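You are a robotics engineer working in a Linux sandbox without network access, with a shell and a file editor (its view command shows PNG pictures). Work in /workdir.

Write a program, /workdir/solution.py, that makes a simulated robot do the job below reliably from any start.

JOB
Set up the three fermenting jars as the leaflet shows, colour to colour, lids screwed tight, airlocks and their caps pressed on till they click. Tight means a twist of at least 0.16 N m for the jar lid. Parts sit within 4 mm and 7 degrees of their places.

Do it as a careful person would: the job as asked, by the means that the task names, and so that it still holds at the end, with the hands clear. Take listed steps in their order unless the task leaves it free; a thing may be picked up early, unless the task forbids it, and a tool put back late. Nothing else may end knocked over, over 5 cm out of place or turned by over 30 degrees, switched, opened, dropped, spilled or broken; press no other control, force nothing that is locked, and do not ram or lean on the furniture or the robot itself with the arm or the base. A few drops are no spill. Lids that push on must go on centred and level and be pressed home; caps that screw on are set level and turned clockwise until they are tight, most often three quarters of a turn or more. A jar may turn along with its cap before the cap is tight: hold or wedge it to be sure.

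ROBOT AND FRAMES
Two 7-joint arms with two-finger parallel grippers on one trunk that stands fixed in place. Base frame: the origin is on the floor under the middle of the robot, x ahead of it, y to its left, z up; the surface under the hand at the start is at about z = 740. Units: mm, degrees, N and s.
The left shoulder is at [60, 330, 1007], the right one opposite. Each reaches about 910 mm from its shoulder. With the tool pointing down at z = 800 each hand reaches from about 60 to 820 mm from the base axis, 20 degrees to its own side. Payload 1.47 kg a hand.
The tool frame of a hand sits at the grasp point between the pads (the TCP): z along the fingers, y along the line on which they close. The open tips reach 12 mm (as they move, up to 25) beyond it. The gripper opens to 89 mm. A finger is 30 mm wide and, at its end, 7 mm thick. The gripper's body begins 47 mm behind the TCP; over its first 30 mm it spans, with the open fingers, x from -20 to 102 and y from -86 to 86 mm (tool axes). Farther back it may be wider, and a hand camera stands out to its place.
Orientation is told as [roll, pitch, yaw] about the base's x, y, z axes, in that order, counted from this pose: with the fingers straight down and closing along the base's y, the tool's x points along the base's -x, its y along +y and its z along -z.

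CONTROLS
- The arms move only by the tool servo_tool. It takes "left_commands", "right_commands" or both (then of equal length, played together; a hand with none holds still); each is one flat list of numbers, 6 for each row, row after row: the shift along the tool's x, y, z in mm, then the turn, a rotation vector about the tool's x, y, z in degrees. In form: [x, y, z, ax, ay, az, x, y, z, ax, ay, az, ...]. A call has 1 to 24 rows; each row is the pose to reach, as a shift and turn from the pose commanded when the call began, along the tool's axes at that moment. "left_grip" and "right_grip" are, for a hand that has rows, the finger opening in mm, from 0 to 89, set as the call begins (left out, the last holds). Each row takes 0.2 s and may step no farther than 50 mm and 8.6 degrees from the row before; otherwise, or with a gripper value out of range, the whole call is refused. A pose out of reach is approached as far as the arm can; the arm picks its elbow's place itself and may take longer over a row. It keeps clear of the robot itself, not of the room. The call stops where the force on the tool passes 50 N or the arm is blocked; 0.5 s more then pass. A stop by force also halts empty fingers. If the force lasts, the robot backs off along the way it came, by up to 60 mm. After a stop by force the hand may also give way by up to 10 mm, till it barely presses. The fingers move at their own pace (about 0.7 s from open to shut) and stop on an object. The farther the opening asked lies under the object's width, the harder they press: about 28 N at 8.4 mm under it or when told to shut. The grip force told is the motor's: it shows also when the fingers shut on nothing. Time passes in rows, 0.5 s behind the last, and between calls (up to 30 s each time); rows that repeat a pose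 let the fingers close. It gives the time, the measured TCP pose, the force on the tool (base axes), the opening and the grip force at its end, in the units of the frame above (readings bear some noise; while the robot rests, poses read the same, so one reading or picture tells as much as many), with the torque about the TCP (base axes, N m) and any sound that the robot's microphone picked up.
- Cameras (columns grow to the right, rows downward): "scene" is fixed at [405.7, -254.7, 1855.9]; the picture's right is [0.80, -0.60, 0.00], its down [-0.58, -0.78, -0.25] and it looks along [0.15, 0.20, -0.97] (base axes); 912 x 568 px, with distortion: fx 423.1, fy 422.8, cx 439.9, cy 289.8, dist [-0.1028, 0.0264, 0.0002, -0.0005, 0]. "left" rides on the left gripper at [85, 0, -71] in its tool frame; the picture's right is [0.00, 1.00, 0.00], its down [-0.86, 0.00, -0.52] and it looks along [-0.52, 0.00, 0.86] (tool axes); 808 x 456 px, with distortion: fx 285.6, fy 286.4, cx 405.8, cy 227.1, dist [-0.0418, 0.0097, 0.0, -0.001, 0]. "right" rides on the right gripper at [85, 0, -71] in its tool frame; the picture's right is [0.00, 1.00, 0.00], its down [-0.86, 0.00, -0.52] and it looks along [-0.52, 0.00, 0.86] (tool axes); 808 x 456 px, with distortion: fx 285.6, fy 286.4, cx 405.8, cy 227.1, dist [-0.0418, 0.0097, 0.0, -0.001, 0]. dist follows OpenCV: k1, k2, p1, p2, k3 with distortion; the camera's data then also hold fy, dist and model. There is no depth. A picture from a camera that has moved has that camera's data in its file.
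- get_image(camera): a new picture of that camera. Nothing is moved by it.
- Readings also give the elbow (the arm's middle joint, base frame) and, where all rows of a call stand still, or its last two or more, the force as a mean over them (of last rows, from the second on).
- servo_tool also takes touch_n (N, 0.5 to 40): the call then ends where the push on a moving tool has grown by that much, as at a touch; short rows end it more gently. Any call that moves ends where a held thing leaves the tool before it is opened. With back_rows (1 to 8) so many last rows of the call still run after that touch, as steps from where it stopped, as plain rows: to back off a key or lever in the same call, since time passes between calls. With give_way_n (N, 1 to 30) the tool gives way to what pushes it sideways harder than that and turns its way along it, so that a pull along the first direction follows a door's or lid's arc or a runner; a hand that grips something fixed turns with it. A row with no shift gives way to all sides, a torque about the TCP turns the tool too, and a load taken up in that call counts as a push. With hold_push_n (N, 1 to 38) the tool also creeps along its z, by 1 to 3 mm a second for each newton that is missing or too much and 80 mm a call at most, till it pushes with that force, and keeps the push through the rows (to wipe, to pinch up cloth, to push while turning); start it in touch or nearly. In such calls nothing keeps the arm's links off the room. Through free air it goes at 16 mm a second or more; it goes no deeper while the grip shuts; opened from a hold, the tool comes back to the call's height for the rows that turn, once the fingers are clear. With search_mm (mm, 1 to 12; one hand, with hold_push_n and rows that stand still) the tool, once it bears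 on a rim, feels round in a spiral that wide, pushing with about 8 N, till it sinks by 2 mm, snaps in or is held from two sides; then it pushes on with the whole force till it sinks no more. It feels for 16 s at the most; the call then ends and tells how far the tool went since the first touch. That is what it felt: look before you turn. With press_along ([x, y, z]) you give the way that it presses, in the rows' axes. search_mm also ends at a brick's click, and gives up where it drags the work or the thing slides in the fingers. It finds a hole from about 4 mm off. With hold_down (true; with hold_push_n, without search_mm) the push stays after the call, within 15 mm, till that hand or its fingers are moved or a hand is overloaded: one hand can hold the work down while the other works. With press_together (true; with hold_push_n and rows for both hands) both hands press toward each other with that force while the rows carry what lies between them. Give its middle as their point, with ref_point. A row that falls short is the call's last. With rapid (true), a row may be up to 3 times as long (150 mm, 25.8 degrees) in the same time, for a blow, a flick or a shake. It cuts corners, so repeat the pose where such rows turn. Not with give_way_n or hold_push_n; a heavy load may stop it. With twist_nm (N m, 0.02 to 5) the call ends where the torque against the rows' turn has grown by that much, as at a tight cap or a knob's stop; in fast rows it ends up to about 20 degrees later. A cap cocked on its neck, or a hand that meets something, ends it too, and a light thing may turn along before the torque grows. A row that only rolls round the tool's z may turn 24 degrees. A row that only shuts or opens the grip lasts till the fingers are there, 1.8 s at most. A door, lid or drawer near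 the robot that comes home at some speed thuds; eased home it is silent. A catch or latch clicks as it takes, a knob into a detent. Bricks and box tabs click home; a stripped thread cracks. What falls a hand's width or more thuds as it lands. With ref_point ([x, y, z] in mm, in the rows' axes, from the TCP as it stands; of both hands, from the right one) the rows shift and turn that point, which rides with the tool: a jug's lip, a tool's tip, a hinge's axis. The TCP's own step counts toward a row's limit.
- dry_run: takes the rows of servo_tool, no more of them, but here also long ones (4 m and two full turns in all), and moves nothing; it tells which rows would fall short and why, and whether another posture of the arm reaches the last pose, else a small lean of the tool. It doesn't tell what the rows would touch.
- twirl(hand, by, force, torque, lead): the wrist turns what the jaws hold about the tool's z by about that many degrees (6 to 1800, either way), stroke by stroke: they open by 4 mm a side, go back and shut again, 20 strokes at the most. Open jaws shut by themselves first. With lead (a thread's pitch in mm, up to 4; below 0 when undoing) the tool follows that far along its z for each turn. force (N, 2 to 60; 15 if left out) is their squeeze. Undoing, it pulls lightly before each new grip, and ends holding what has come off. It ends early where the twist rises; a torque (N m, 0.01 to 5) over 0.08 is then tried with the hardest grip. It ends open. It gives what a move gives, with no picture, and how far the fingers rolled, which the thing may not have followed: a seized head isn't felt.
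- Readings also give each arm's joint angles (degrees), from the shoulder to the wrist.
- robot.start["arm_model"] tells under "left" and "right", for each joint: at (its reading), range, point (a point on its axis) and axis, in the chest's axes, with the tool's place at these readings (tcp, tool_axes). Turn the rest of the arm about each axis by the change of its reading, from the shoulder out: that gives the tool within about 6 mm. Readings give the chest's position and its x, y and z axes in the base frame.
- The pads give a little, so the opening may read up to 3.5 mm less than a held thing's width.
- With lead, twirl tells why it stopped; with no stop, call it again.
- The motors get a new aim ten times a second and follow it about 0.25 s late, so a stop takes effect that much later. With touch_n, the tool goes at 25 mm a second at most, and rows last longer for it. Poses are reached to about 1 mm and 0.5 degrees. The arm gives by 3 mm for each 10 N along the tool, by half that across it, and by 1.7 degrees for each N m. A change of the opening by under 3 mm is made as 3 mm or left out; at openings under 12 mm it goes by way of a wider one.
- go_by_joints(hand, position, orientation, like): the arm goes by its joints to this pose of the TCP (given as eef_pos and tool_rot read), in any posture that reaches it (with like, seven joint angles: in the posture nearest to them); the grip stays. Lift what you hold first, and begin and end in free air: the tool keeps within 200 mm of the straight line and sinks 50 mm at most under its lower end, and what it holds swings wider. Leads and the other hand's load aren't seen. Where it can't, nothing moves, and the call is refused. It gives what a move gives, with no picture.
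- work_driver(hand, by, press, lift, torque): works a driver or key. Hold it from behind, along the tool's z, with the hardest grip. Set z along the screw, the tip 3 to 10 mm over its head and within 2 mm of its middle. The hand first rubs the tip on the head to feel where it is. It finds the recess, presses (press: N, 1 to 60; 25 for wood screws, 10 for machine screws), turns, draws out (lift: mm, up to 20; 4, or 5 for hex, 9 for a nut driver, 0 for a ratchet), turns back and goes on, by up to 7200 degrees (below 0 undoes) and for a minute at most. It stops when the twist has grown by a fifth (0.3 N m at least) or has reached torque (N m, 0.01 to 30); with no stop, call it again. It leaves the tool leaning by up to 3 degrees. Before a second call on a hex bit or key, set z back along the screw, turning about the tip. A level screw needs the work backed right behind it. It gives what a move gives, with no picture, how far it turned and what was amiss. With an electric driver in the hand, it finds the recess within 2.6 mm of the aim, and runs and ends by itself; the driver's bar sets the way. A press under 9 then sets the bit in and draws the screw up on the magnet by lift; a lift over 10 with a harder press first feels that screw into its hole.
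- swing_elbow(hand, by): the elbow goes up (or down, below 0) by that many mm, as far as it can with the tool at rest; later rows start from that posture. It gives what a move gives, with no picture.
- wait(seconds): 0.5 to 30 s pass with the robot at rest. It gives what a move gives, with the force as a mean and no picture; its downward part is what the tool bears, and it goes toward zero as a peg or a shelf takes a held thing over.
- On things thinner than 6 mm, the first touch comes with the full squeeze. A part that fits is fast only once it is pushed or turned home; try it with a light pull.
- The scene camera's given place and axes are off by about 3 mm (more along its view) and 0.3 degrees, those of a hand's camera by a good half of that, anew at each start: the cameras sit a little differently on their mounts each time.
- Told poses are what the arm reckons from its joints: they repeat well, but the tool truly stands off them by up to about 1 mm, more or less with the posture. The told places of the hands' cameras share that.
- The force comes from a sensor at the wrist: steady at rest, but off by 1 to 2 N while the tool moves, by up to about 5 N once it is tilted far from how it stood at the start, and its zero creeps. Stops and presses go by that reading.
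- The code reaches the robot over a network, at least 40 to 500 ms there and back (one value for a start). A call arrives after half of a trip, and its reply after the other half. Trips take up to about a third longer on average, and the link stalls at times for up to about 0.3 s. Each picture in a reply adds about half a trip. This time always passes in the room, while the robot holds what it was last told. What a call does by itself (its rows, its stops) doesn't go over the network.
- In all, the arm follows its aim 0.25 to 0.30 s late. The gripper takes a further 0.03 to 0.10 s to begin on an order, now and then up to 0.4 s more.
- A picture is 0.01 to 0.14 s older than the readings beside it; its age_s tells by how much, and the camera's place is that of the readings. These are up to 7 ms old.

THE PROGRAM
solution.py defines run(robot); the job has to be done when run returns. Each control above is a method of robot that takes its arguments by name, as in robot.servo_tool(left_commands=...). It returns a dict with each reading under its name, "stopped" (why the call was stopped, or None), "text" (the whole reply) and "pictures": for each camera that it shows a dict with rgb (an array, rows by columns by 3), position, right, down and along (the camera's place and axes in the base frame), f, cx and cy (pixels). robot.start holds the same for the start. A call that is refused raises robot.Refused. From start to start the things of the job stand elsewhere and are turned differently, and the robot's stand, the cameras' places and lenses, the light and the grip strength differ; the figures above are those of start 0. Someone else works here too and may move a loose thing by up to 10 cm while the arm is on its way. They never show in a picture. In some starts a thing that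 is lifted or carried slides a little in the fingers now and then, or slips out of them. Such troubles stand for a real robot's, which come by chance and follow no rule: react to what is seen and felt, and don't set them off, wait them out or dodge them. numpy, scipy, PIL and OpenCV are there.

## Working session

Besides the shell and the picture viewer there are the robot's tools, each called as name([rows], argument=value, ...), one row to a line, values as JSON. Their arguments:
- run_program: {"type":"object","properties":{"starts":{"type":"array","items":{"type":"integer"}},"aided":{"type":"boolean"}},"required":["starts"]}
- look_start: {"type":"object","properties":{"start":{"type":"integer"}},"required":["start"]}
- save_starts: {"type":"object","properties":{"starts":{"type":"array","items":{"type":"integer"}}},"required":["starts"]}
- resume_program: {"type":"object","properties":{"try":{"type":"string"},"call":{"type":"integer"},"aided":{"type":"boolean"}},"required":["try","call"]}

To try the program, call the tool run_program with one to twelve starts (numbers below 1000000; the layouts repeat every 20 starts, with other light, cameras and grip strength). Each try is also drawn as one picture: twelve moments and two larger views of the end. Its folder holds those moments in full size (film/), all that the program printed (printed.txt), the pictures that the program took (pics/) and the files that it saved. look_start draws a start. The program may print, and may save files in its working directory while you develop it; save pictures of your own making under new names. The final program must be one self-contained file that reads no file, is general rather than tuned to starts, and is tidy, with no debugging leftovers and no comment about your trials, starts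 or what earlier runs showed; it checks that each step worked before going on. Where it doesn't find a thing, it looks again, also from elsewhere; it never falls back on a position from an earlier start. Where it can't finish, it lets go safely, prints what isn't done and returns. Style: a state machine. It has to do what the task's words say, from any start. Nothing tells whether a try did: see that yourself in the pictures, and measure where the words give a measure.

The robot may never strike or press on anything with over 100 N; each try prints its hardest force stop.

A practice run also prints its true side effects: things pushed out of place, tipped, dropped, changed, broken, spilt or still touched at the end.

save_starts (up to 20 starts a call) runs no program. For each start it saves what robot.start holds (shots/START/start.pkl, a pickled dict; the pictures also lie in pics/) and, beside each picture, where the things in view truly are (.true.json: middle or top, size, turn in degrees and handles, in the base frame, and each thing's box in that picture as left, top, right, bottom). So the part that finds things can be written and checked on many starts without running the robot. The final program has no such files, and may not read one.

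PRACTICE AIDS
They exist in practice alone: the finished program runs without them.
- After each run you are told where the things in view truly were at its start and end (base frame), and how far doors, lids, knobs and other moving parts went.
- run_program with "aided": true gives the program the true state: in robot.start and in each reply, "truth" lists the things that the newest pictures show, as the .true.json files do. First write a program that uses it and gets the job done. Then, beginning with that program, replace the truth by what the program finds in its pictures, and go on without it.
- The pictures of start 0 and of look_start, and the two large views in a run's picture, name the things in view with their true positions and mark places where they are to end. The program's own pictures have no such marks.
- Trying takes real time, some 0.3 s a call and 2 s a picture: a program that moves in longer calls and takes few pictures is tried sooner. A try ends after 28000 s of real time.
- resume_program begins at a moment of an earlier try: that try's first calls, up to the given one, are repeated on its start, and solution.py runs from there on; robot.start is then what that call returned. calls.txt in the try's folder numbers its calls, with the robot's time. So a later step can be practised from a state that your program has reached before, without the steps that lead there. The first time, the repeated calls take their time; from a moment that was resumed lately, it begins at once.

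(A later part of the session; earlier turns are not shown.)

run_program(starts=[0,9], aided=true)

```text
start 0: the program ran to its end; ended at 3052 s after 1311 calls; force stops 0; side effects: none; picture: runs/017_start0/film.png
truly, at the start (base frame, mm): jar stand middle [620.0, -50.0, 755.0], turned -99.0 degrees; cabbage jar middle [674.0, 202.0, 778.0], turned 33.0 degrees; pickling weight middle [445.0, 96.0, 752.0], turned 11.0 degrees; airlock bell middle [882.0, -367.0, 755.0], turned -69.0 degrees; beetroot jar middle [691.0, 446.0, 778.0], turned -64.0 degrees; pickling weight middle [430.0, -23.0, 752.0], turned 109.0 degrees; airlock bell middle [616.0, -413.0, 755.0], turned -128.0 degrees; carrot jar middle [758.0, -1.0, 778.0], turned -42.0 degrees; pickling weight middle [558.0, 293.0, 752.0], turned -50.0 degrees; airlock bell middle [664.0, -436.0, 755.0], turned 3.0 degrees; wooden tamper middle [753.0, -96.0, 799.0], turned -30.0 degrees; date slate middle [775.0, 145.0, 770.0], turned 38.0 degrees; jar lid middle [502.0, 183.0, 751.0], turned -68.0 degrees; airlock cup middle [462.0, -120.0, 757.0], turned 176.0 degrees; airlock cap middle [471.0, -298.0, 746.0], turned 0.0 degrees; jar lid middle [825.0, 307.0, 751.0], turned 68.0 degrees
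truly, at the end (base frame, mm): jar stand middle [620.0, -50.0, 755.0], turned -99.0 degrees; cabbage jar middle [674.0, 202.0, 778.0], turned 33.0 degrees; pickling weight middle [445.0, 96.0, 752.0], turned 11.0 degrees; airlock bell middle [882.0, -367.0, 755.0], turned -69.0 degrees; beetroot jar middle [641.0, 592.0, 768.0], turned 79.0 degrees; pickling weight middle [430.0, -23.0, 752.0], turned 109.0 degrees; airlock bell middle [611.0, -256.0, 755.0], turned 31.0 degrees; carrot jar middle [758.0, -1.0, 778.0], turned -42.0 degrees; pickling weight middle [394.0, -400.0, 752.0], turned -141.0 degrees; airlock bell middle [664.0, -436.0, 755.0], turned 3.0 degrees; wooden tamper middle [679.0, -72.0, 773.0], turned -69.0 degrees; date slate middle [581.0, -360.0, 770.0], turned 0.0 degrees; jar lid middle [483.0, 197.0, 751.0], turned -83.0 degrees; airlock cup middle [454.0, -144.0, 757.0], turned -100.0 degrees; airlock cap middle [471.0, -302.0, 746.0], turned 4.0 degrees; jar lid middle [481.0, 401.0, 751.0], turned 104.0 degrees
ok nge cap 179s t3
ok nge cap 124s t2
ok nge cap 121s t2
ok ple lid 92s t2
ok ple lid 72s t1
ok ple lid 31s t0
ok weight 65s t1
ok weight 69s t1
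ok weight 75s t1
ok airlock 37s t0
ok airlock 38s t0
ok airlock 100s t1
ok slate 178s t3
ok slate 466s t7
ok slate 219s t4
3052 Not done: the bell for the orange airlock.
3052 Not done: the tamper for the stand.
3052 Not done: the beetroot jar for the stand.

start 9: the program ran to its end; ended at 3572 s after 1297 calls; force stops 0; side effects: wj lock carrot on the floor; picture: runs/017_start9/film.png
truly, at the start (base frame, mm): jar stand middle [468.0, -25.0, 755.0], turned 0.0 degrees; cabbage jar middle [534.0, 293.0, 778.0], turned 144.0 degrees; pickling weight middle [795.0, 375.0, 752.0], turned -159.0 degrees; airlock bell middle [396.0, -206.0, 755.0], turned 42.0 degrees; beetroot jar middle [737.0, 110.0, 778.0], turned -70.0 degrees; pickling weight middle [642.0, 145.0, 752.0], turned 139.0 degrees; airlock bell middle [535.0, -247.0, 755.0], turned 105.0 degrees; carrot jar middle [894.0, 243.0, 778.0], turned -42.0 degrees; pickling weight middle [400.0, 350.0, 752.0], turned -27.0 degrees; airlock bell middle [519.0, -293.0, 755.0], turned -54.0 degrees; wooden tamper middle [794.0, -314.0, 799.0], turned -39.0 degrees; date slate middle [634.0, -294.0, 770.0], turned -21.0 degrees; jar lid middle [668.0, 434.0, 751.0], turned -34.0 degrees; airlock cup middle [514.0, -149.0, 757.0], turned 104.0 degrees; airlock cap middle [617.0, -462.0, 746.0], turned 22.0 degrees; jar lid middle [512.0, 94.0, 751.0], turned -105.0 degrees
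truly, at the end (base frame, mm): jar stand middle [468.0, -25.0, 755.0], turned 0.0 degrees; cabbage jar middle [534.0, 294.0, 778.0], turned 144.0 degrees; pickling weight middle [441.0, 99.0, 752.0], turned 122.0 degrees; airlock bell middle [482.0, 60.0, 755.0], turned -2.0 degrees; beetroot jar middle [737.0, 110.0, 778.0], turned -70.0 degrees; pickling weight middle [646.0, 145.0, 752.0], turned 138.0 degrees; airlock bell middle [544.0, -196.0, 755.0], turned 112.0 degrees; carrot jar middle [480.0, -142.0, 768.0], turned 0.0 degrees; pickling weight middle [400.0, 350.0, 752.0], turned -27.0 degrees; airlock bell middle [569.0, -243.0, 755.0], turned 144.0 degrees; wooden tamper middle [460.0, -360.0, 799.0], turned -79.0 degrees; date slate middle [400.0, -201.0, 770.0], turned 180.0 degrees; jar lid middle [668.0, 434.0, 751.0], turned -34.0 degrees; airlock cup middle [585.0, -101.0, 757.0], turned -145.0 degrees; airlock cap middle [400.0, 179.0, 746.0], turned 87.0 degrees; jar lid middle [521.0, 140.0, 751.0], turned -42.0 degrees
ok een cap 134s t2
ok een cap 289s t5
ok een cap 254s t4
ok ple lid 47s t0
ok ple lid 148s t2
ok ple lid 137s t2
ok weight 36s t0
ok weight 72s t1
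ok weight 73s t1
ok slate 198s t3
ok slate 102s t1
ok slate 94s t1
ok tamper 225s t4
ok tamper 202s t4
ok tamper 145s t2
3572 Not done: the bell for the green airlock.
3572 Not done: the orange airlock for the orange lid.
3572 Not done: the carrot jar for the stand.
```

```bash
cd /workdir; grep -nE '^##|^Trouble|^==|seek' runs/017_start0/log.txt | cut -c1-210 | sed -n 1,200p
```

```text
4:      seek stand [620. -49.] 0.67
5:      seek rack [ 726. -353.] 0.49; cabbage jar [674. 200.] 0.28; beetroot jar [692. 444.] 0.38; carrot jar -; weight [559. 292.] 0.70; weight [445.  95.] 0.63; weight [430. -22.] 0.60; green lid [503. 181.] 
6:      seek carrot jar [757.  -3.] 0.42; orange airlock [ 717. -532.] 0.25
10:== 115 cpu 23 orange cap at [ 471.6 -390.3  745.7] -> orange airlock: right w 39.4 cost 0.0 leans [0, 0] psi [-7, 1]
15:## regained orange cap after 130 troubles 0
17:## dropped orange cap at [ 584.1 -318.6  932.5] tipped 11
19:      seek orange cap [ 585. -309.] 0.68 TIPPED 180
21:## drag orange cap from [ 585.2 -308.9  745.7] tipped 180 by [ 6.7 25.1  0. ]
24:Trouble: the right arm did not get there (stopped in row 3 (right hand): the held thing left the tool; the commanded pose is now the measured one)
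26:      seek orange cap [ 592. -287.] 0.65 TIPPED 180
28:== 186 cpu 29 orange cap at [ 591.7 -286.6  745.7] -> orange airlock: right w 39.4 cost 3.8 leans [55, 35] psi [61, 106] VIA [394.2 280.  759.6]
45:      seek orange cap [401. 285.] 0.52 TIPPED 90
47:== 242 cpu 32 orange cap at [401.  284.5 759.6] -> orange airlock: right w 39.4 cost 3.0 leans [35, 30] psi [106, -71] VIA [397.6 280.  748.3]
51:      seek weight -
59:      seek orange cap [401. 279.] 0.75
61:== 301 cpu 34 orange cap at [401.5 279.1 745.8] -> orange airlock: left w 39.4 cost 0.7 leans [15, 15] psi [-44, 1]
67:## regained orange cap after 179 troubles 3
69:## dropped orange cap at [465.1 378.  900.6] tipped 16
73:      seek orange cap [465. 377.] 0.59 TIPPED 180
75:== 339 cpu 37 orange cap at [464.7 377.  745.8] -> orange airlock: left w 39.4 cost 3.0 leans [55, 35] psi [-65, -72] VIA [398.2 274.5 759.6]
89:      seek beetroot jar -
99:      seek orange cap [403. 279.] 0.58 TIPPED 90
101:## drag orange cap from [402.9 278.7 759.6] tipped 90 by [ 13.  -22.5   0. ]
104:      seek orange cap [401. 251.] 0.76
106:== 426 cpu 43 orange cap at [400.7 251.3 745.7] -> orange airlock: right w 39.4 cost 0.7 leans [0, 0] psi [0, 1]
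111:## regained orange cap after 124 troubles 2
113:## dropped orange cap at [522.9  47.1 929. ] tipped 25
117:      seek orange cap [274. 320.] 0.43 TIPPED 90
119:## drag orange cap from [273.7 320.3 759.6] tipped 90 by [ 18.4 -18.4   0. ]
125:      seek orange cap [281. 313.] 0.55 TIPPED 90
127:== 510 cpu 51 orange cap at [281.4 312.7 759.6] -> orange airlock: left w 39.4 cost 1.6 leans [35, 30] psi [29, 101] VIA [399.2 277.7 748.3]
136:      seek orange cap [403. 281.] 0.75
138:== 554 cpu 54 orange cap at [402.5 280.5 745.8] -> orange airlock: left w 39.4 cost 0.7 leans [15, 15] psi [-44, 1]
144:## regained orange cap after 121 troubles 2
148:== 578 cpu 55 purple lid at [825.2 306.3 751.2] -> beetroot jar: left w 52 cost 0.7 leans [15, 15] psi [2, 11]
153:## regained purple lid after 588 troubles 0
155:## dropped purple lid at [524.7  43.7 946.3] tipped 28
159:      seek purple lid [545. 101.] 0.69 true-est [ 0.3 -0.1 -0.3]
161:## drag purple lid from [544.7 101.1 751.3] tipped 0 by [-13.  -22.5   0. ]
166:      seek purple lid [534.  81.] 0.71 TIPPED 180 true-est [ 0.3  0.1 -0.2]
168:== 654 cpu 67 purple lid at [533.7  80.9 751.2] -> beetroot jar: left w 52 cost 3.1 leans [40, 50] psi [-122, 61] VIA [472.  392.  765.9]
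170:      seek purple lid [533.  81.] 0.58
174:      seek tamper -
175:Trouble: the purple lid, or something beside it, has been moved
177:== 674 cpu 68 purple lid at [533.5  81.  751.3] -> beetroot jar: left w 52 cost 0.2 leans [0, 0] psi [-2, -5]
183:## regained purple lid after 92 troubles 2
185:## dropped purple lid at [560.1 399.1 917.5] tipped 4
192:      seek purple lid [555. 402.] 0.68 true-est [ 0.   0.2 -0.3]
194:## drag purple lid from [555.  401.8 751.3] tipped 0 by [  6.7 -25.1   0. ]
197:      seek purple lid [562. 375.] 0.70 true-est [-0.6  0.5 -0.3]
199:== 748 cpu 75 purple lid at [561.6 374.5 751.3] -> beetroot jar: left w 52 cost 0.2 leans [0, 0] psi [-50, -5]
204:## regained purple lid after 72 troubles 1
206:## dropped purple lid at [480.8 401.  942.2] tipped 6
208:      seek purple lid [466. 411.] 0.69 true-est [ 0.2  1.1 -0.3]
210:== 786 cpu 78 purple lid at [465.8 410.9 751.3] -> beetroot jar: left w 52 cost 0.2 leans [0, 0] psi [4, -5]
216:## regained purple lid after 31 troubles 0
220:== 808 cpu 78 weight at [558.3 292.4 752.6] -> beetroot jar: left w 13.8 cost 0.2 leans [0, 0] psi [4, -5]
225:## regained weight after 815 troubles 0
227:## dropped weight at [411.2 184.9 894.9] tipped 24
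229:      seek weight [362. 161.] 0.73 true-est [ 0.4  0.6 -0.6]
231:## drag weight from [361.6 161.4 752.6] tipped 0 by [ 18.4 -18.4   0. ]
234:      seek weight [372. 147.] 0.73 true-est [ 0.   1.4 -0.6]
236:== 873 cpu 82 weight at [372.  146.6 752.6] -> beetroot jar: left w 13.8 cost 0.2 leans [0, 0] psi [0, -5]
241:## regained weight after 65 troubles 1
243:## dropped weight at [524.   29.7 889.2] tipped 22
245:      seek weight [509. 142.] 0.73 true-est [-0.2  0.2 -0.6]
247:## drag weight from [509.2 141.8 752.6] tipped 0 by [  6.7 -25.1   0. ]
250:      seek weight [515. 116.] 0.75 true-est [-0.3  0.7 -0.6]
252:== 944 cpu 87 weight at [515.3 116.3 752.6] -> beetroot jar: left w 13.8 cost 0.2 leans [0, 0] psi [-50, -5]
258:## regained weight after 69 troubles 1
260:## dropped weight at [408.1 165.7 946.4] tipped 36
262:      seek weight [438. 244.] 0.70 TIPPED 127 true-est [ 0.2  0.8 -0.2] tilt 127
264:== 984 cpu 90 weight at [437.8 244.2 752.2] -> beetroot jar: left w 36 cost 3.4 leans [52, 25] psi [-120, -139] VIA [510.3  40.  752.8]
277:      seek weight [504.  43.] 0.73 true-est [ 0.4  0.3 -0.6]
279:== 1025 cpu 93 weight at [503.6  42.7 752.6] -> beetroot jar: right w 13.8 cost 0.1 leans [0, 0] psi [5, -5]
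284:## regained weight after 75 troubles 1
288:== 1051 cpu 93 bell at [ 616.4 -412.7  755.1] -> orange airlock: right w 18.8 cost 0.0 leans [0, 0] psi [-22, 1]
293:## regained bell after 1059 troubles 0
295:## dropped bell at [533.  -58.3 895.1] tipped 24
297:      seek bell [404.  93.] 0.48 TIPPED 90 true-est [-0.3  0.1  0.7] tilt 90
301:Trouble: the left arm did not get there (stopped in row 2 (left hand): the held thing left the tool; the commanded pose is now the measured one)
304:      seek bell [399.  83.] 0.58 TIPPED 90 true-est [0.2 1.1 0.7] tilt 90
306:== 1122 cpu 96 bell at [398.8  82.9 749.3] -> orange airlock: right w 18.8 cost 4.9 leans [50, 40] psi [102, -87] VIA [ 600. -320.  740.]
321:      seek bell [ 601. -319.] 0.72 TIPPED 180 true-est [-0.2  0.6 -0.2] tilt 180
325:Trouble: the right arm did not get there (stopped in row 3 (right hand): the held thing left the tool; the commanded pose is now the measured one)
327:      seek bell [ 602. -295.] 0.73 TIPPED 180 true-est [-0.8  0.1 -0.1] tilt 180
329:## drag bell from [ 601.8 -295.1  755.1] tipped 180 by [ 0. 26.  0.]
332:Trouble: the right arm did not get there (stopped in row 3 (right hand): the held thing left the tool; the commanded pose is now the measured one)
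334:      seek bell [ 604. -275.] 0.73 TIPPED 180 true-est [-0.6  0.1 -0.2] tilt 180
338:Trouble: the right arm did not get there (stopped in row 3 (right hand): the held thing left the tool; the commanded pose is now the measured one)
340:      seek bell [ 585. -257.] 0.74 TIPPED 180 true-est [-0.4  0.4 -0.2] tilt 180
344:Trouble: the right arm did not get there (stopped in row 3 (right hand): the held thing left the tool; the commanded pose is now the measured one)
346:      seek bell [ 561. -250.] 0.71 TIPPED 180 true-est [-0.4  0.5 -0.1] tilt 180
350:Trouble: the right arm did not get there (stopped in row 3 (right hand): the held thing left the tool; the commanded pose is now the measured one)
352:      seek bell [ 587. -254.] 0.72 TIPPED 180 true-est [-0.2  0.  -0.2] tilt 180
356:Trouble: the right arm did not get there (stopped in row 3 (right hand): the held thing left the tool; the commanded pose is now the measured one)
358:      seek bell [ 610. -254.] 0.72 TIPPED 180 true-est [-0.2  0.3 -0.2] tilt 180
362:Trouble: the right arm did not get there (stopped in row 3 (right hand): the held thing left the tool; the commanded pose is now the measured one)
364:      seek bell [ 587. -260.] 0.71 TIPPED 180 true-est [-0.7 -0.1 -0.1] tilt 180
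368:Trouble: the right arm did not get there (stopped in row 3 (right hand): the held thing left the tool; the commanded pose is now the measured one)
370:      seek bell [ 612. -257.] 0.70 TIPPED 180 true-est [-0.8  0.6 -0.2] tilt 180
372:== 1466 cpu 149 purple airlock at [ 635.5 -484.7  757. ] -> purple lid: right w 33.6 cost 6.8 leans [15, 0] psi [15, -93] VIA [ 585.1 -324.4  757. ]
384:== 1493 cpu 150 purple airlock at [ 580.  -359.9  757. ] -> purple lid: right w 33.6 cost 3.0 leans [45, 45] psi [107, -78]
397:## regained purple airlock after 1510 troubles 0
400:## dropped purple airlock at [ 384.5 -200.   936.5] tipped 3
406:      seek purple airlock [ 406. -198.] 0.42
408:== 1540 cpu 154 purple airlock at [ 406.4 -197.8  757. ] -> purple lid: right w 33.6 cost 2.9 leans [45, 45] psi [86, -78]
413:## regained purple airlock after 37 troubles 0
415:## dropped purple airlock at [ 571.6 -415.   893.8] tipped 5
418:      seek purple airlock [ 549. -295.] 0.46
420:== 1580 cpu 158 purple airlock at [ 549.1 -295.3  757. ] -> purple lid: right w 33.6 cost 3.0 leans [45, 45] psi [-104, -78]
427:## regained purple airlock after 38 troubles 0
429:## dropped purple airlock at [ 536.3 -415.8  911.2] tipped 2
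432:Trouble: the right arm did not get there (None)
448:      seek purple airlock [ 550. -422.] 0.37
450:== 1685 cpu 165 purple airlock at [ 549.6 -421.5  757. ] -> purple lid: right w 33.6 cost 2.9 leans [45, 45] psi [45, -78]
458:## regained purple airlock after 100 troubles 1
469:== 1729 cpu 167 slate at [775.6 144.9 769.9] -> stand: left w 5.8 cost 0.5 leans [15, 15] psi [57, -82]
482:## regained slate after 1755 troubles 0
484:## dropped slate at [528.3 -69.8 918.5] tipped 17
487:      seek green airlock [ 454. -143.] 0.45 true-est [-0.2 -0.9  0. ] tilt 90; slate [ 518. -113.] 0.53 TIPPED 100 true-est [-0.5 -0.2 -0.3] tilt 100
489:## drag slate from [ 517.5 -112.8  748.3] tipped 100 by [-6.7 25.1  0. ]
494:      seek slate [511. -90.] 0.59 TIPPED 100 true-est [-0.5  0.6 -0.3] tilt 100
496:== 1824 cpu 184 slate at [511.5 -89.6 748.3] -> stand: right w 45.6 cost 0.2 leans [0, 0] psi [-94, -62] VIA [ 567.2 -333.5  753.5]
507:      seek slate [ 581. -359.] 0.69 TIPPED 100 true-est [ 0.1 -0.1 -0.3] tilt 100
509:== 1869 cpu 192 slate at [ 580.9 -358.9  748.3] -> stand: right w 45.6 cost 5.3 leans [60, 40] psi [136, -68] VIA [ 580. -360.  740.]
525:      seek bell -
530:      seek slate [ 580. -357.] 0.52 true-est [-0.4 -0.5  0.1]
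532:== 1924 cpu 197 slate at [ 580.4 -356.5  769.9] -> stand: right w 5.8 cost 0.6 leans [15, 15] psi [3, 50]
538:## regained slate after 178 troubles 3
540:## dropped slate at [ 557.8 -272.9  926.5] tipped 41
543:      seek slate [ 370. -416.] 0.42 TIPPED 100 true-est [ 6.9 32.2 12.7] tilt 66
547:      seek slate -
553:      seek slate [ 377. -382.] 0.34 TIPPED 90 true-est [ 0.4 -2.1 -1.8] tilt 66
558:      seek slate -
561:      seek slate [ 368. -411.] 0.31 TIPPED 100 true-est [ 9.  26.6 12.7] tilt 66
566:      seek slate -
569:      seek slate [ 376. -383.] 0.32 TIPPED 90 true-est [ 1.  -1.2 -1.8] tilt 66
575:      seek weight -; slate [ 377. -381.] 0.46 TIPPED 100 true-est [ 0.3 -2.7 12.7] tilt 66
577:== 2266 cpu 257 slate at [ 376.7 -381.3  748.3] -> stand: right w 45.6 cost 3.9 leans [60, 40] psi [139, -68] VIA [ 580. -360.  740.]
586:      seek bell -
591:      seek weight [ 394. -401.] 0.58 true-est [-0.2  0.5 -0.6]; slate [ 580. -403.] 0.65 TIPPED 100 true-est [ 0.1  0.  -0.3] tilt 100
593:## drag slate from [ 579.9 -403.   748.3] tipped 100 by [ 0. 26.  0.]
596:      seek slate [ 581. -380.] 0.64 TIPPED 100 true-est [-0.5 -0.4 -0.3] tilt 100
598:== 2351 cpu 272 slate at [ 580.5 -379.6  748.3] -> stand: right w 45.6 cost 4.1 leans [60, 40] psi [118, -68] VIA [ 580. -360.  740.]
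610:      seek bell -
614:      seek slate [ 580. -356.] 0.53 true-est [-0.4 -0.2  0.1]
616:== 2394 cpu 278 slate at [ 580.4 -355.8  769.9] -> stand: right w 5.8 cost 0.6 leans [15, 15] psi [4, 50]
622:## regained slate after 466 troubles 7
624:## dropped slate at [521.3  49.4 888.5] tipped 12
629:      seek green lid [482. 196.] 0.62 true-est [ 0.7  0.6 -0.2]; purple airlock [620. 238.] 0.46; slate [549. 182.] 0.63 TIPPED 100 true-est [-0.5  1.2 -0.3] tilt 100
631:== 2443 cpu 287 slate at [548.5 181.8 748.3] -> stand: right w 45.6 cost 0.9 leans [5, 5] psi [-108, -58] VIA [ 567.3 -333.4  753.5]
644:      seek slate [ 581. -360.] 0.70 TIPPED 100 true-est [-0.6  0.3 -0.3] tilt 100
646:## drag slate from [ 580.6 -360.3  748.3] tipped 100 by [ 6.7 25.1  0. ]
649:Trouble: the right arm did not get there (stopped in row 3 (right hand): the held thing left the tool; the commanded pose is now the measured one)
651:      seek slate [ 587. -336.] 0.65 TIPPED 100 true-est [-0.2  0.2 -0.3] tilt 100
653:== 2530 cpu 300 slate at [ 587.2 -336.2  748.3] -> stand: right w 45.6 cost 0.0 leans [0, 0] psi [-62, -60] VIA [ 567.  -333.6  753.5]
661:      seek slate [ 580. -359.] 0.70 TIPPED 100 true-est [-0.2  0.3 -0.3] tilt 100
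663:== 2572 cpu 307 slate at [ 580.2 -359.3  748.3] -> stand: right w 45.6 cost 5.3 leans [60, 40] psi [137, -68] VIA [ 580. -360.  740.]
676:      seek bell -
684:      seek slate [ 580. -356.] 0.52 true-est [-0.4 -0.5  0.1]
686:== 2619 cpu 313 slate at [ 580.4 -356.5  769.9] -> stand: right w 5.8 cost 0.6 leans [15, 15] psi [4, 50]
692:## regained slate after 219 troubles 4
696:== 2644 cpu 314 tamper at [753.5 -96.4 798.5] -> stand: right w 24 cost 0.4 leans [15, 15] psi [-4, -10]
702:## regained tamper after 2653 troubles 0
703:## dropped tamper at [744.5 -97.3 867.9] tipped 8
705:      seek tamper -
710:      seek tamper -
714:      seek tamper -
720:Trouble: the tamper does not sit in its place
722:      seek tamper -
725:== 2830 cpu 335 beetroot jar at [691.3 446.2 778. ] -> stand: left w 55.4 cost 0.2 leans [0, 0] psi [15, 25]
730:## regained beetroot jar after 2849 troubles 0
732:## dropped beetroot jar at [664.8 401.9 882.4] tipped 17
734:      seek beetroot jar -; tamper -
737:      seek beetroot jar -; tamper -
740:      seek beetroot jar -; tamper -
746:Trouble: the beetroot jar does not sit in its place
748:      seek beetroot jar -; tamper -
```

```bash
cd /workdir; grep -nE '^##|^Trouble|^==|seek' runs/017_start9/log.txt | cut -c1-190 | sed -n 4,260p
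```

```text
10:== 125 cpu 23 green cap at [ 617.8 -461.9  745.7] -> green airlock: right w 39.4 cost 0.0 leans [0, 0] psi [-47, 2]
13:      seek bell -
18:## regained green cap after 142 troubles 0
20:## dropped green cap at [600.5  83.6 909.3] tipped 10
24:      seek green cap [619. 109.] 0.79 TIPPED 180 true-est [-0.3 -0.8  0.3] tilt 180
26:== 184 cpu 27 green cap at [619.3 108.8 745.7] -> green airlock: left w 39.4 cost 4.4 leans [60, 30] psi [-105, -64] VIA [398.2 174.5 759.6]
38:      seek green cap [403. 180.] 0.48 TIPPED 90 true-est [ 0.1 -0.7  0.4] tilt 90
40:## drag green cap from [402.9 179.7 759.6] tipped 90 by [  6.7 -25.1   0. ]
43:Trouble: the left arm did not get there (stopped in row 3 (left hand): the held thing left the tool; the commanded pose is now the measured one)
45:      seek green cap [399. 156.] 0.78 true-est [-0.1  0.1  0.3]
47:== 269 cpu 32 green cap at [399.1 155.9 745.7] -> green airlock: left w 39.4 cost 0.1 leans [0, 0] psi [-3, 1]
52:## regained green cap after 134 troubles 2
54:## dropped green cap at [562.7 178.5 938.6] tipped 9
56:      seek green cap [559. 177.] 0.81 TIPPED 180 true-est [-0.5 -0.8  0.3] tilt 180
58:== 309 cpu 35 green cap at [558.5 176.8 745.7] -> green airlock: right w 39.4 cost 4.0 leans [55, 35] psi [-60, 109] VIA [394.2 180.  759.6]
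70:      seek green cap [401. 182.] 0.49 TIPPED 90 true-est [ 0.5 -0.2  0.4] tilt 90
72:== 373 cpu 38 green cap at [401.5 182.2 759.6] -> green airlock: left w 39.4 cost 2.0 leans [45, 22] psi [43, -130] VIA [397.6 180.  748.3]
85:      seek green cap [396. 181.] 0.80 TIPPED 180 true-est [-0.4 -0.9  0.3] tilt 180
87:== 419 cpu 43 green cap at [396.4 180.9 745.7] -> green airlock: right w 39.4 cost 3.9 leans [55, 35] psi [28, 109] VIA [394.2 180.  759.6]
100:      seek green cap [399. 186.] 0.49 TIPPED 90 true-est [ 0.3 -0.5  0.4] tilt 90
102:## drag green cap from [398.7 186.5 759.6] tipped 90 by [  6.7 -25.1   0. ]
105:      seek green cap [400. 170.] 0.49 TIPPED 90 true-est [ 0.3 -0.4  0.4] tilt 90
107:== 516 cpu 49 green cap at [399.7 170.4 759.6] -> green airlock: left w 39.4 cost 1.6 leans [35, 31] psi [20, 55] VIA [397.6 180.  748.3]
115:      seek green cap [401. 182.] 0.78 true-est [0.4 0.2 0.2]
117:== 562 cpu 52 green cap at [400.6 181.8 745.8] -> green airlock: left w 39.4 cost 0.1 leans [0, 0] psi [-6, 1]
122:## regained green cap after 289 troubles 5
124:## dropped green cap at [569.4 176.5 907.3] tipped 29
128:      seek green cap [492. 252.] 0.77 TIPPED 180 true-est [-0.  -0.3  0.3] tilt 180
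130:== 609 cpu 58 green cap at [492.  252.3 745.7] -> green airlock: right w 39.4 cost 5.5 leans [60, 30] psi [31, 111] VIA [394.2 180.  759.6]
145:      seek green cap [425. 183.] 0.78 TIPPED 180 true-est [-0.5 -1.2  0.3] tilt 180
147:== 675 cpu 64 green cap at [424.5 183.2 745.7] -> green airlock: right w 39.4 cost 4.0 leans [55, 35] psi [30, 109] VIA [394.2 180.  759.6]
158:      seek green cap [400. 178.] 0.49 TIPPED 90 true-est [ 0.1 -0.4  0.4] tilt 90
160:## drag green cap from [399.9 178.4 759.6] tipped 90 by [  6.7 -25.1   0. ]
163:      seek green cap [401. 151.] 0.50 TIPPED 90 true-est [-0.  -0.8  0.4] tilt 90
165:== 775 cpu 70 green cap at [401.  150.8 759.6] -> green airlock: left w 39.4 cost 1.6 leans [25, 40] psi [23, 41] VIA [397.6 180.  748.3]
174:      seek green cap [399. 179.] 0.78 true-est [ 0.5 -0.2  0.2]
176:== 821 cpu 73 green cap at [398.5 179.2 745.8] -> green airlock: left w 39.4 cost 0.1 leans [0, 0] psi [-6, 1]
181:## regained green cap after 254 troubles 4
185:== 847 cpu 73 purple lid at [511.8  94.4 751.3] -> beetroot jar: left w 52 cost 0.1 leans [0, 0] psi [-18, -4]
192:## regained purple lid after 856 troubles 0
194:## dropped purple lid at [610.8 218.8 912.9] tipped 52
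201:      seek purple lid [551. 139.] 0.73 true-est [ 0.3 -0.9 -0.2]
203:== 895 cpu 77 purple lid at [550.7 138.9 751.2] -> beetroot jar: left w 52 cost 0.1 leans [0, 0] psi [6, -4]
208:## regained purple lid after 47 troubles 0
210:## dropped purple lid at [608.2 225.3 937.4] tipped 45
212:      seek purple lid [592. 280.] 0.73 TIPPED 180 true-est [ 0.3 -1.1 -0.3] tilt 180
214:== 939 cpu 85 purple lid at [591.7 280.1 751.3] -> beetroot jar: left w 52 cost 3.8 leans [30, 61] psi [-32, 36] VIA [508.8 140.  765.9]
224:      seek purple lid [521. 119.] 0.54 TIPPED 90 true-est [ 0.3 -1.1  0.1] tilt 90
226:== 994 cpu 89 purple lid at [520.7 119.1 765.9] -> beetroot jar: left w 52 cost 3.5 leans [30, 60] psi [19, 79] VIA [520. 140. 740.]
235:      seek purple lid [520. 141.] 0.74 true-est [ 0.2 -0.7 -0.2]
237:== 1042 cpu 92 purple lid at [519.8 140.7 751.2] -> beetroot jar: left w 52 cost 0.1 leans [0, 0] psi [7, -4]
244:## regained purple lid after 148 troubles 2
246:## dropped purple lid at [608.6  79.9 926.9] tipped 39
249:      seek purple lid [786.   8.] 0.63 TIPPED 180 true-est [-0.1 -0.1 -0.3] tilt 180; orange airlock [709. -78.] 0.37
251:== 1091 cpu 99 purple lid at [786.1   8.1 751.3] -> beetroot jar: left w 52 cost 4.0 leans [55, 35] psi [51, -147] VIA [508.8 140.  765.9]
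261:      seek purple lid [520. 142.] 0.55 TIPPED 90 true-est [-0.3 -0.5  0.1] tilt 90
263:== 1143 cpu 102 purple lid at [520.3 142.5 765.9] -> beetroot jar: left w 52 cost 3.5 leans [30, 60] psi [18, 79] VIA [520. 140. 740.]
271:      seek purple lid [521. 141.] 0.73 true-est [-0.4 -0.5 -0.2]
273:== 1190 cpu 105 purple lid at [521.4 140.5 751.2] -> beetroot jar: left w 52 cost 0.1 leans [0, 0] psi [7, -4]
278:## regained purple lid after 137 troubles 2
282:== 1216 cpu 106 weight at [795.7 375.9 752.6] -> cabbage jar: left w 13.8 cost 0.4 leans [15, 15] psi [-4, 19]
287:## regained weight after 1226 troubles 0
289:## dropped weight at [492.3 208.6 868.5] tipped 36
293:      seek weight [364. 267.] 0.66 true-est [-0.1 -0.6 -0.6]
295:== 1256 cpu 108 weight at [364.1 266.6 752.6] -> cabbage jar: left w 13.8 cost 0.1 leans [0, 0] psi [-3, 1]
300:## regained weight after 36 troubles 0
302:## dropped weight at [597.3  67.1 879.9] tipped 48
304:      seek weight [474.  65.] 0.67 true-est [-0.5 -0.8 -0.6]
306:## drag weight from [473.5  64.8 752.6] tipped 0 by [-22.5  13.    0. ]
309:      seek weight [452.  77.] 0.73 true-est [-0.3 -0.9 -0.6]
311:== 1334 cpu 111 weight at [452.3  76.9 752.6] -> cabbage jar: left w 13.8 cost 0.1 leans [0, 0] psi [-27, 1]
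316:## regained weight after 72 troubles 1
318:## dropped weight at [455.1  83.3 908.6] tipped 53
320:      seek weight [451. 114.] 0.69 true-est [ 0.1 -0.8 -0.6]
322:## drag weight from [450.9 113.8 752.6] tipped 0 by [ -0. -26.   0.]
325:      seek weight [452.  89.] 0.72 true-est [ 0.2 -0.1 -0.6]
327:== 1414 cpu 115 weight at [451.8  89.1 752.6] -> cabbage jar: left w 13.8 cost 0.1 leans [0, 0] psi [2, 1]
333:## regained weight after 73 troubles 1
337:== 1438 cpu 116 bell at [ 396.2 -205.3  755.1] -> green airlock: right w 18.8 cost 0.0 leans [0, 0] psi [-6, 2]
342:## regained bell after 1451 troubles 0
344:## dropped bell at [586.   81.5 923.3] tipped 8
346:      seek bell [632.  63.] 0.73 TIPPED 180 true-est [-0.2 -0.3 -0.2] tilt 180
350:Trouble: the left arm did not get there (stopped in row 3 (left hand): the held thing left the tool; the commanded pose is now the measured one)
353:      seek bell [607.  64.] 0.69 TIPPED 180 true-est [ 0.2 -0.9 -0.2] tilt 180
355:## drag bell from [606.8  63.9 755.2] tipped 180 by [-26.   0.   0.]
358:Trouble: the left arm did not get there (stopped in row 3 (left hand): the held thing left the tool; the commanded pose is now the measured one)
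360:      seek bell [582.  64.] 0.67 TIPPED 180 true-est [ 0.3 -0.3 -0.2] tilt 180
364:Trouble: the left arm did not get there (stopped in row 3 (left hand): the held thing left the tool; the commanded pose is now the measured one)
366:      seek bell [557.  63.] 0.68 TIPPED 180 true-est [ 0.3 -0.6 -0.2] tilt 180
370:Trouble: the left arm did not get there (stopped in row 3 (left hand): the held thing left the tool; the commanded pose is now the measured one)
372:      seek bell [532.  61.] 0.65 TIPPED 180 true-est [ 0.2 -0.2 -0.2] tilt 180
376:Trouble: the left arm did not get there (stopped in row 3 (left hand): the held thing left the tool; the commanded pose is now the measured one)
378:      seek bell [506.  61.] 0.67 TIPPED 180 true-est [-0.1 -0.9 -0.2] tilt 180
382:Trouble: the left arm did not get there (stopped in row 3 (left hand): the held thing left the tool; the commanded pose is now the measured one)
384:      seek bell [531.  60.] 0.69 TIPPED 180 true-est [ 0.5 -0.9 -0.2] tilt 180
388:Trouble: the left arm did not get there (stopped in row 3 (left hand): the held thing left the tool; the commanded pose is now the measured one)
390:      seek bell [507.  60.] 0.68 TIPPED 180 true-est [ 0.5 -0.  -0.2] tilt 180
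394:Trouble: the left arm did not get there (stopped in row 3 (left hand): the held thing left the tool; the commanded pose is now the measured one)
396:      seek bell [481.  61.] 0.66 TIPPED 180 true-est [-0.5 -0.5 -0.2] tilt 180
400:Trouble: the left arm did not get there (stopped in row 3 (left hand): the held thing left the tool; the commanded pose is now the measured one)
402:      seek bell [507.  60.] 0.72 TIPPED 180 true-est [ 0.3 -0.3 -0.2] tilt 180
406:Trouble: the left arm did not get there (stopped in row 3 (left hand): the held thing left the tool; the commanded pose is now the measured one)
408:      seek bell [482.  60.] 0.66 TIPPED 180 true-est [-0.2 -0.3 -0.2] tilt 180
410:== 1903 cpu 191 orange airlock at [708.5 -77.7 757. ] -> orange lid: right w 33.6 cost 6.3 leans [0, 0] psi [-24, -87] VIA [ 505.1 -364.4  757. ]
418:== 1933 cpu 192 orange airlock at [ 500.  -399.9  757. ] -> orange lid: right w 33.6 cost 3.0 leans [45, 45] psi [115, -61]
420:      seek orange airlock [ 506. -401.] 0.40
426:## regained orange airlock after 1948 troubles 0
428:## dropped orange airlock at [ 421.1 -284.1  944.5] tipped 30
430:      seek orange airlock -
432:      seek orange airlock -
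434:      seek orange airlock -
441:Trouble: the orange airlock does not sit in its place
444:      seek orange airlock -
447:== 2142 cpu 213 slate at [ 634.2 -294.   769.9] -> stand: right w 5.8 cost 0.0 leans [0, 0] psi [-25, -49]
452:## regained slate after 2159 troubles 0
454:## dropped slate at [ 436.6 -142.9  866.9] tipped 31
457:      seek green airlock [ 586. -101.] 0.39 true-est [-0.7  0.   0. ] tilt 90; orange airlock -; slate [ 492. -193.] 0.60 TIPPED 100 true-est [-0.7 -0.3 -0.3] tilt 100
459:## drag slate from [ 491.7 -192.7  748.3] tipped 100 by [ 0. 26.  0.]
462:      seek orange airlock -; slate [ 491. -168.] 0.58 TIPPED 100 true-est [ 0.2  0.3 -0.3] tilt 100
464:== 2237 cpu 236 slate at [ 490.8 -168.3  748.3] -> stand: right w 45.6 cost 0.1 leans [0, 0] psi [87, 87] VIA [ 390.2 -172.2  753.5]
472:      seek orange airlock -; slate [ 401. -200.] 0.56 TIPPED 100 true-est [-0.6  0.1 -0.3] tilt 100
474:== 2289 cpu 246 slate at [ 400.6 -200.1  748.3] -> stand: right w 45.6 cost 3.8 leans [60, 40] psi [121, -82] VIA [ 400. -200.  740.]
484:      seek orange airlock -; slate [ 400. -198.] 0.53 true-est [-0.6 -0.3  0.1]
486:== 2343 cpu 254 slate at [ 399.6 -197.7  769.9] -> stand: right w 5.8 cost 0.0 leans [0, 0] psi [-21, -49]
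491:## regained slate after 198 troubles 3
493:## dropped slate at [601.7  84.2 871.8] tipped 44
497:      seek orange airlock -; slate [623.  97.] 0.46 true-est [-0.2 -1.   0.1]
499:## drag slate from [623.2  97.  769.9] tipped 0 by [-13.  -22.5   0. ]
504:Trouble: the left arm did not get there (stopped in row 3 (left hand): the held thing left the tool; the commanded pose is now the measured one)
506:      seek orange airlock -; slate [613.  76.] 0.49 true-est [-0.9 -1.5  0.1]
508:== 2452 cpu 274 slate at [612.9  76.5 769.9] -> stand: left w 5.8 cost 0.1 leans [0, 0] psi [83, 53]
514:## regained slate after 102 troubles 1
516:## dropped slate at [623.8 216.5 888.3] tipped 47
519:      seek orange airlock -; slate [658. 210.] 0.46 true-est [ 0.  -0.1  0.1]
521:## drag slate from [658.  210.1 769.9] tipped 0 by [-26.   0.   0.]
524:Trouble: the left arm did not get there (stopped in row 3 (left hand): the held thing left the tool; the commanded pose is now the measured one)
526:      seek orange airlock -; slate [637. 209.] 0.48 true-est [ 0.  -0.8  0.1]
528:== 2552 cpu 291 slate at [637.  208.8 769.9] -> stand: left w 5.8 cost 0.1 leans [0, 0] psi [4, 53]
533:## regained slate after 94 troubles 1
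537:== 2587 cpu 292 tamper at [ 794.2 -313.2  798.5] -> stand: right w 24 cost 0.4 leans [15, 15] psi [-1, 17]
542:## regained tamper after 2602 troubles 0
543:## dropped tamper at [ 437.5 -297.2  891.7] tipped 14
547:      seek orange airlock -; bell [ 545. -196.] 0.66 true-est [-0.6  0.1 -0.1]; bell [ 569. -243.] 0.54 true-est [-0.4  0.3 -0.1]; tamper [ 531. -412.] 0.39 TIPPED 92 true-est [-0.8 -0.4
549:== 2632 cpu 300 tamper at [ 530.8 -411.6  753.8] -> stand: right w 18 cost 0.0 leans [2, 2] psi [15, 9] VIA [ 401.8 -365.6  755.8]
557:      seek orange airlock -; tamper [ 460. -361.] 0.32 TIPPED 92 true-est [-0.3 -0.6  0.2] tilt 92
559:## drag tamper from [ 460.3 -361.4  753.8] tipped 92 by [ 6.7 25.1  0. ]
562:      seek orange airlock -; tamper [ 467. -347.] 0.32 TIPPED 92 true-est [-0.5 -0.4  0.2] tilt 92
564:== 2719 cpu 315 tamper at [ 467.5 -346.6  753.8] -> stand: right w 18 cost 3.1 leans [37, 55] psi [6, -52] VIA [ 460. -360.  740.]
570:Trouble: the right arm did not get there (stopped in row 21 (right hand): the held thing left the tool; the commanded pose is now the measured one)
572:      seek orange airlock -; tamper [ 540. -408.] 0.37 TIPPED 92 true-est [-1.1  0.1  0.2] tilt 92
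574:== 2763 cpu 323 tamper at [ 540.1 -408.1  753.8] -> stand: right w 18 cost 3.1 leans [37, 55] psi [-16, -52] VIA [ 460. -360.  740.]
585:      seek orange airlock -; tamper [ 461. -360.] 0.58 true-est [-0.5 -0.4  0.5]
587:== 2815 cpu 329 tamper at [ 460.5 -359.6  798.5] -> stand: right w 24 cost 0.0 leans [0, 0] psi [4, 1]
592:## regained tamper after 225 troubles 4
593:## dropped tamper at [ 511.  -244.2  864.3] tipped 33
596:      seek orange airlock -; tamper [ 566. -315.] 0.34 TIPPED 92 true-est [-0.2  0.2  0.2] tilt 92
598:== 2859 cpu 337 tamper at [ 566.2 -315.2  753.8] -> stand: right w 18 cost 3.3 leans [42, 50] psi [134, -27] VIA [ 460. -360.  740.]
600:      seek tamper -
601:Trouble: the tamper is gone
603:      seek orange airlock -; tamper [ 566. -315.] 0.26 TIPPED 92 true-est [-0.1  0.1  0.2] tilt 92
605:## drag tamper from [ 566.1 -315.1  753.8] tipped 92 by [-25.1  -6.7   0. ]
608:      seek orange airlock -; tamper [ 551. -318.] 0.26 TIPPED 92 true-est [-0.3  0.5  0.2] tilt 92
610:== 2935 cpu 351 tamper at [ 551.3 -318.5  753.8] -> stand: right w 18 cost 3.3 leans [42, 50] psi [137, -27] VIA [ 460. -360.  740.]
612:      seek tamper -
613:Trouble: the tamper is gone
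616:      seek orange airlock -; tamper [ 551. -319.] 0.27 TIPPED 92 true-est [-0.3  0.5  0.2] tilt 92
618:== 2971 cpu 360 tamper at [ 551.3 -318.5  753.8] -> stand: right w 18 cost 3.3 leans [42, 50] psi [137, -27] VIA [ 460. -360.  740.]
627:      seek bell -
630:      seek orange airlock -; tamper [ 460. -359.] 0.58 true-est [0.  0.4 0.5]
632:== 3022 cpu 365 tamper at [ 460.  -359.4  798.5] -> stand: right w 24 cost 0.0 leans [0, 0] psi [4, 1]
637:## regained tamper after 202 troubles 4
638:## dropped tamper at [ 509.1 -253.5  848.4] tipped 27
640:      seek orange airlock -; tamper [ 434. -270.] 0.29 TIPPED 92 true-est [0.1 0.3 0.2] tilt 92
642:## drag tamper from [ 433.9 -270.3  753.8] tipped 92 by [ 0. 26.  0.]
645:      seek orange airlock -; tamper [ 437. -262.] 0.25 TIPPED 92 true-est [-0.3 -0.4  0.2] tilt 92
647:== 3104 cpu 377 tamper at [ 437.3 -261.6  753.8] -> stand: left w 18 cost 5.8 leans [32, 60] psi [-97, -84] VIA [ 480. -260.  740.]
652:      seek bell -
662:      seek orange airlock -; tamper [ 480. -261.] 0.58 true-est [ 0.2 -0.5  0.5]
664:== 3170 cpu 384 tamper at [ 479.8 -260.5  798.5] -> stand: right w 24 cost 0.0 leans [0, 0] psi [6, 1]
669:## regained tamper after 145 troubles 2
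673:== 3200 cpu 384 carrot jar at [894.  242.9 778. ] -> stand: left w 55.4 cost 3.2 leans [45, 45] psi [-45, -71]
678:## regained carrot jar after 3213 troubles 0
680:## dropped carrot jar at [485.6 405.4 906.5] tipped 6
683:      seek carrot jar [414. 522.] 0.40 TIPPED 90 true-est [ 0.3 -1.1  0.3] tilt 90; orange airlock -
685:## drag carrot jar from [413.7 522.1 767.7] tipped 90 by [ -0. -26.   0.]
688:Trouble: the left arm did not get there (stopped in row 3 (left hand): the held thing left the tool; the commanded pose is now the measured one)
690:      seek carrot jar [414. 521.] 0.31 TIPPED 90 true-est [-0.2 -1.   0.3] tilt 90; orange airlock -
692:== 3291 cpu 401 carrot jar at [414.2 521.  767.7] -> stand: left w 55.4 cost 0.5 leans [0, 0] psi [-119, -42] VIA [ 480.4 -178.   767.8]
700:      seek carrot jar [ 481. -150.] 0.29 true-est [ -0.6   7.8 -10. ] tilt 90; orange airlock -
702:== 3352 cpu 411 carrot jar at [ 480.6 -149.8  778. ] -> stand: right w 55.4 cost 0.0 leans [0, 0] psi [-24, -32]
704:      seek carrot jar [ 487. -152.] 0.21
707:Trouble: something is in the way of taking the carrot jar
709:      seek carrot jar [ 478. -153.] 0.30 true-est [  2.4  10.9 -10. ] tilt 90; orange airlock -
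711:== 3392 cpu 424 carrot jar at [ 477.6 -152.9  778. ] -> stand: right w 55.4 cost 0.0 leans [0, 0] psi [-21, -33]
713:      seek carrot jar -
714:Trouble: the carrot jar is gone
716:      seek carrot jar [ 478. -152.] 0.31 true-est [  1.9  10.3 -10. ] tilt 90; orange airlock -
718:== 3428 cpu 434 carrot jar at [ 478.1 -152.3  778. ] -> stand: right w 55.4 cost 0.0 leans [0, 0] psi [-22, -33]
720:      seek carrot jar -
721:Trouble: the carrot jar is gone
723:      seek carrot jar [ 478. -152.] 0.30 true-est [  1.9   9.5 -10. ] tilt 90; orange airlock -
725:== 3463 cpu 446 carrot jar at [ 478.1 -151.5  778. ] -> stand: right w 55.4 cost 0.0 leans [0, 0] psi [-23, -33]
727:      seek carrot jar [ 486. -152.] 0.20
729:Trouble: the carrot jar, or something beside it, has been moved
731:== 3485 cpu 447 carrot jar at [ 491.2 -151.   778. ] -> stand: right w 55.4 cost 0.0 leans [0, 0] psi [-19, -33]
733:      seek carrot jar [ 481. -154.] 0.23
735:Trouble: the carrot jar, or something beside it, has been moved
737:== 3492 cpu 448 carrot jar at [ 479.1 -150.4  778. ] -> stand: right w 55.4 cost 0.0 leans [0, 0] psi [-29, -33]
739:      seek carrot jar -
740:Trouble: the carrot jar is gone
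742:      seek carrot jar [ 478. -152.] 0.29 true-est [  1.8  10.  -10. ] tilt 90; orange airlock -
744:== 3514 cpu 458 carrot jar at [ 478.2 -152.   778. ] -> stand: right w 55.4 cost 0.0 leans [0, 0] psi [-17, -33]
746:      seek carrot jar [ 486. -152.] 0.20
748:Trouble: the carrot jar, or something beside it, has been moved
750:== 3533 cpu 459 carrot jar at [ 479.2 -150.8  778. ] -> stand: right w 55.4 cost 0.0 leans [0, 0] psi [-26, -33]
752:      seek carrot jar -
753:Trouble: the carrot jar is gone
755:      seek carrot jar [ 478. -153.] 0.28 true-est [  2.4  10.6 -10. ] tilt 90; orange airlock -
```

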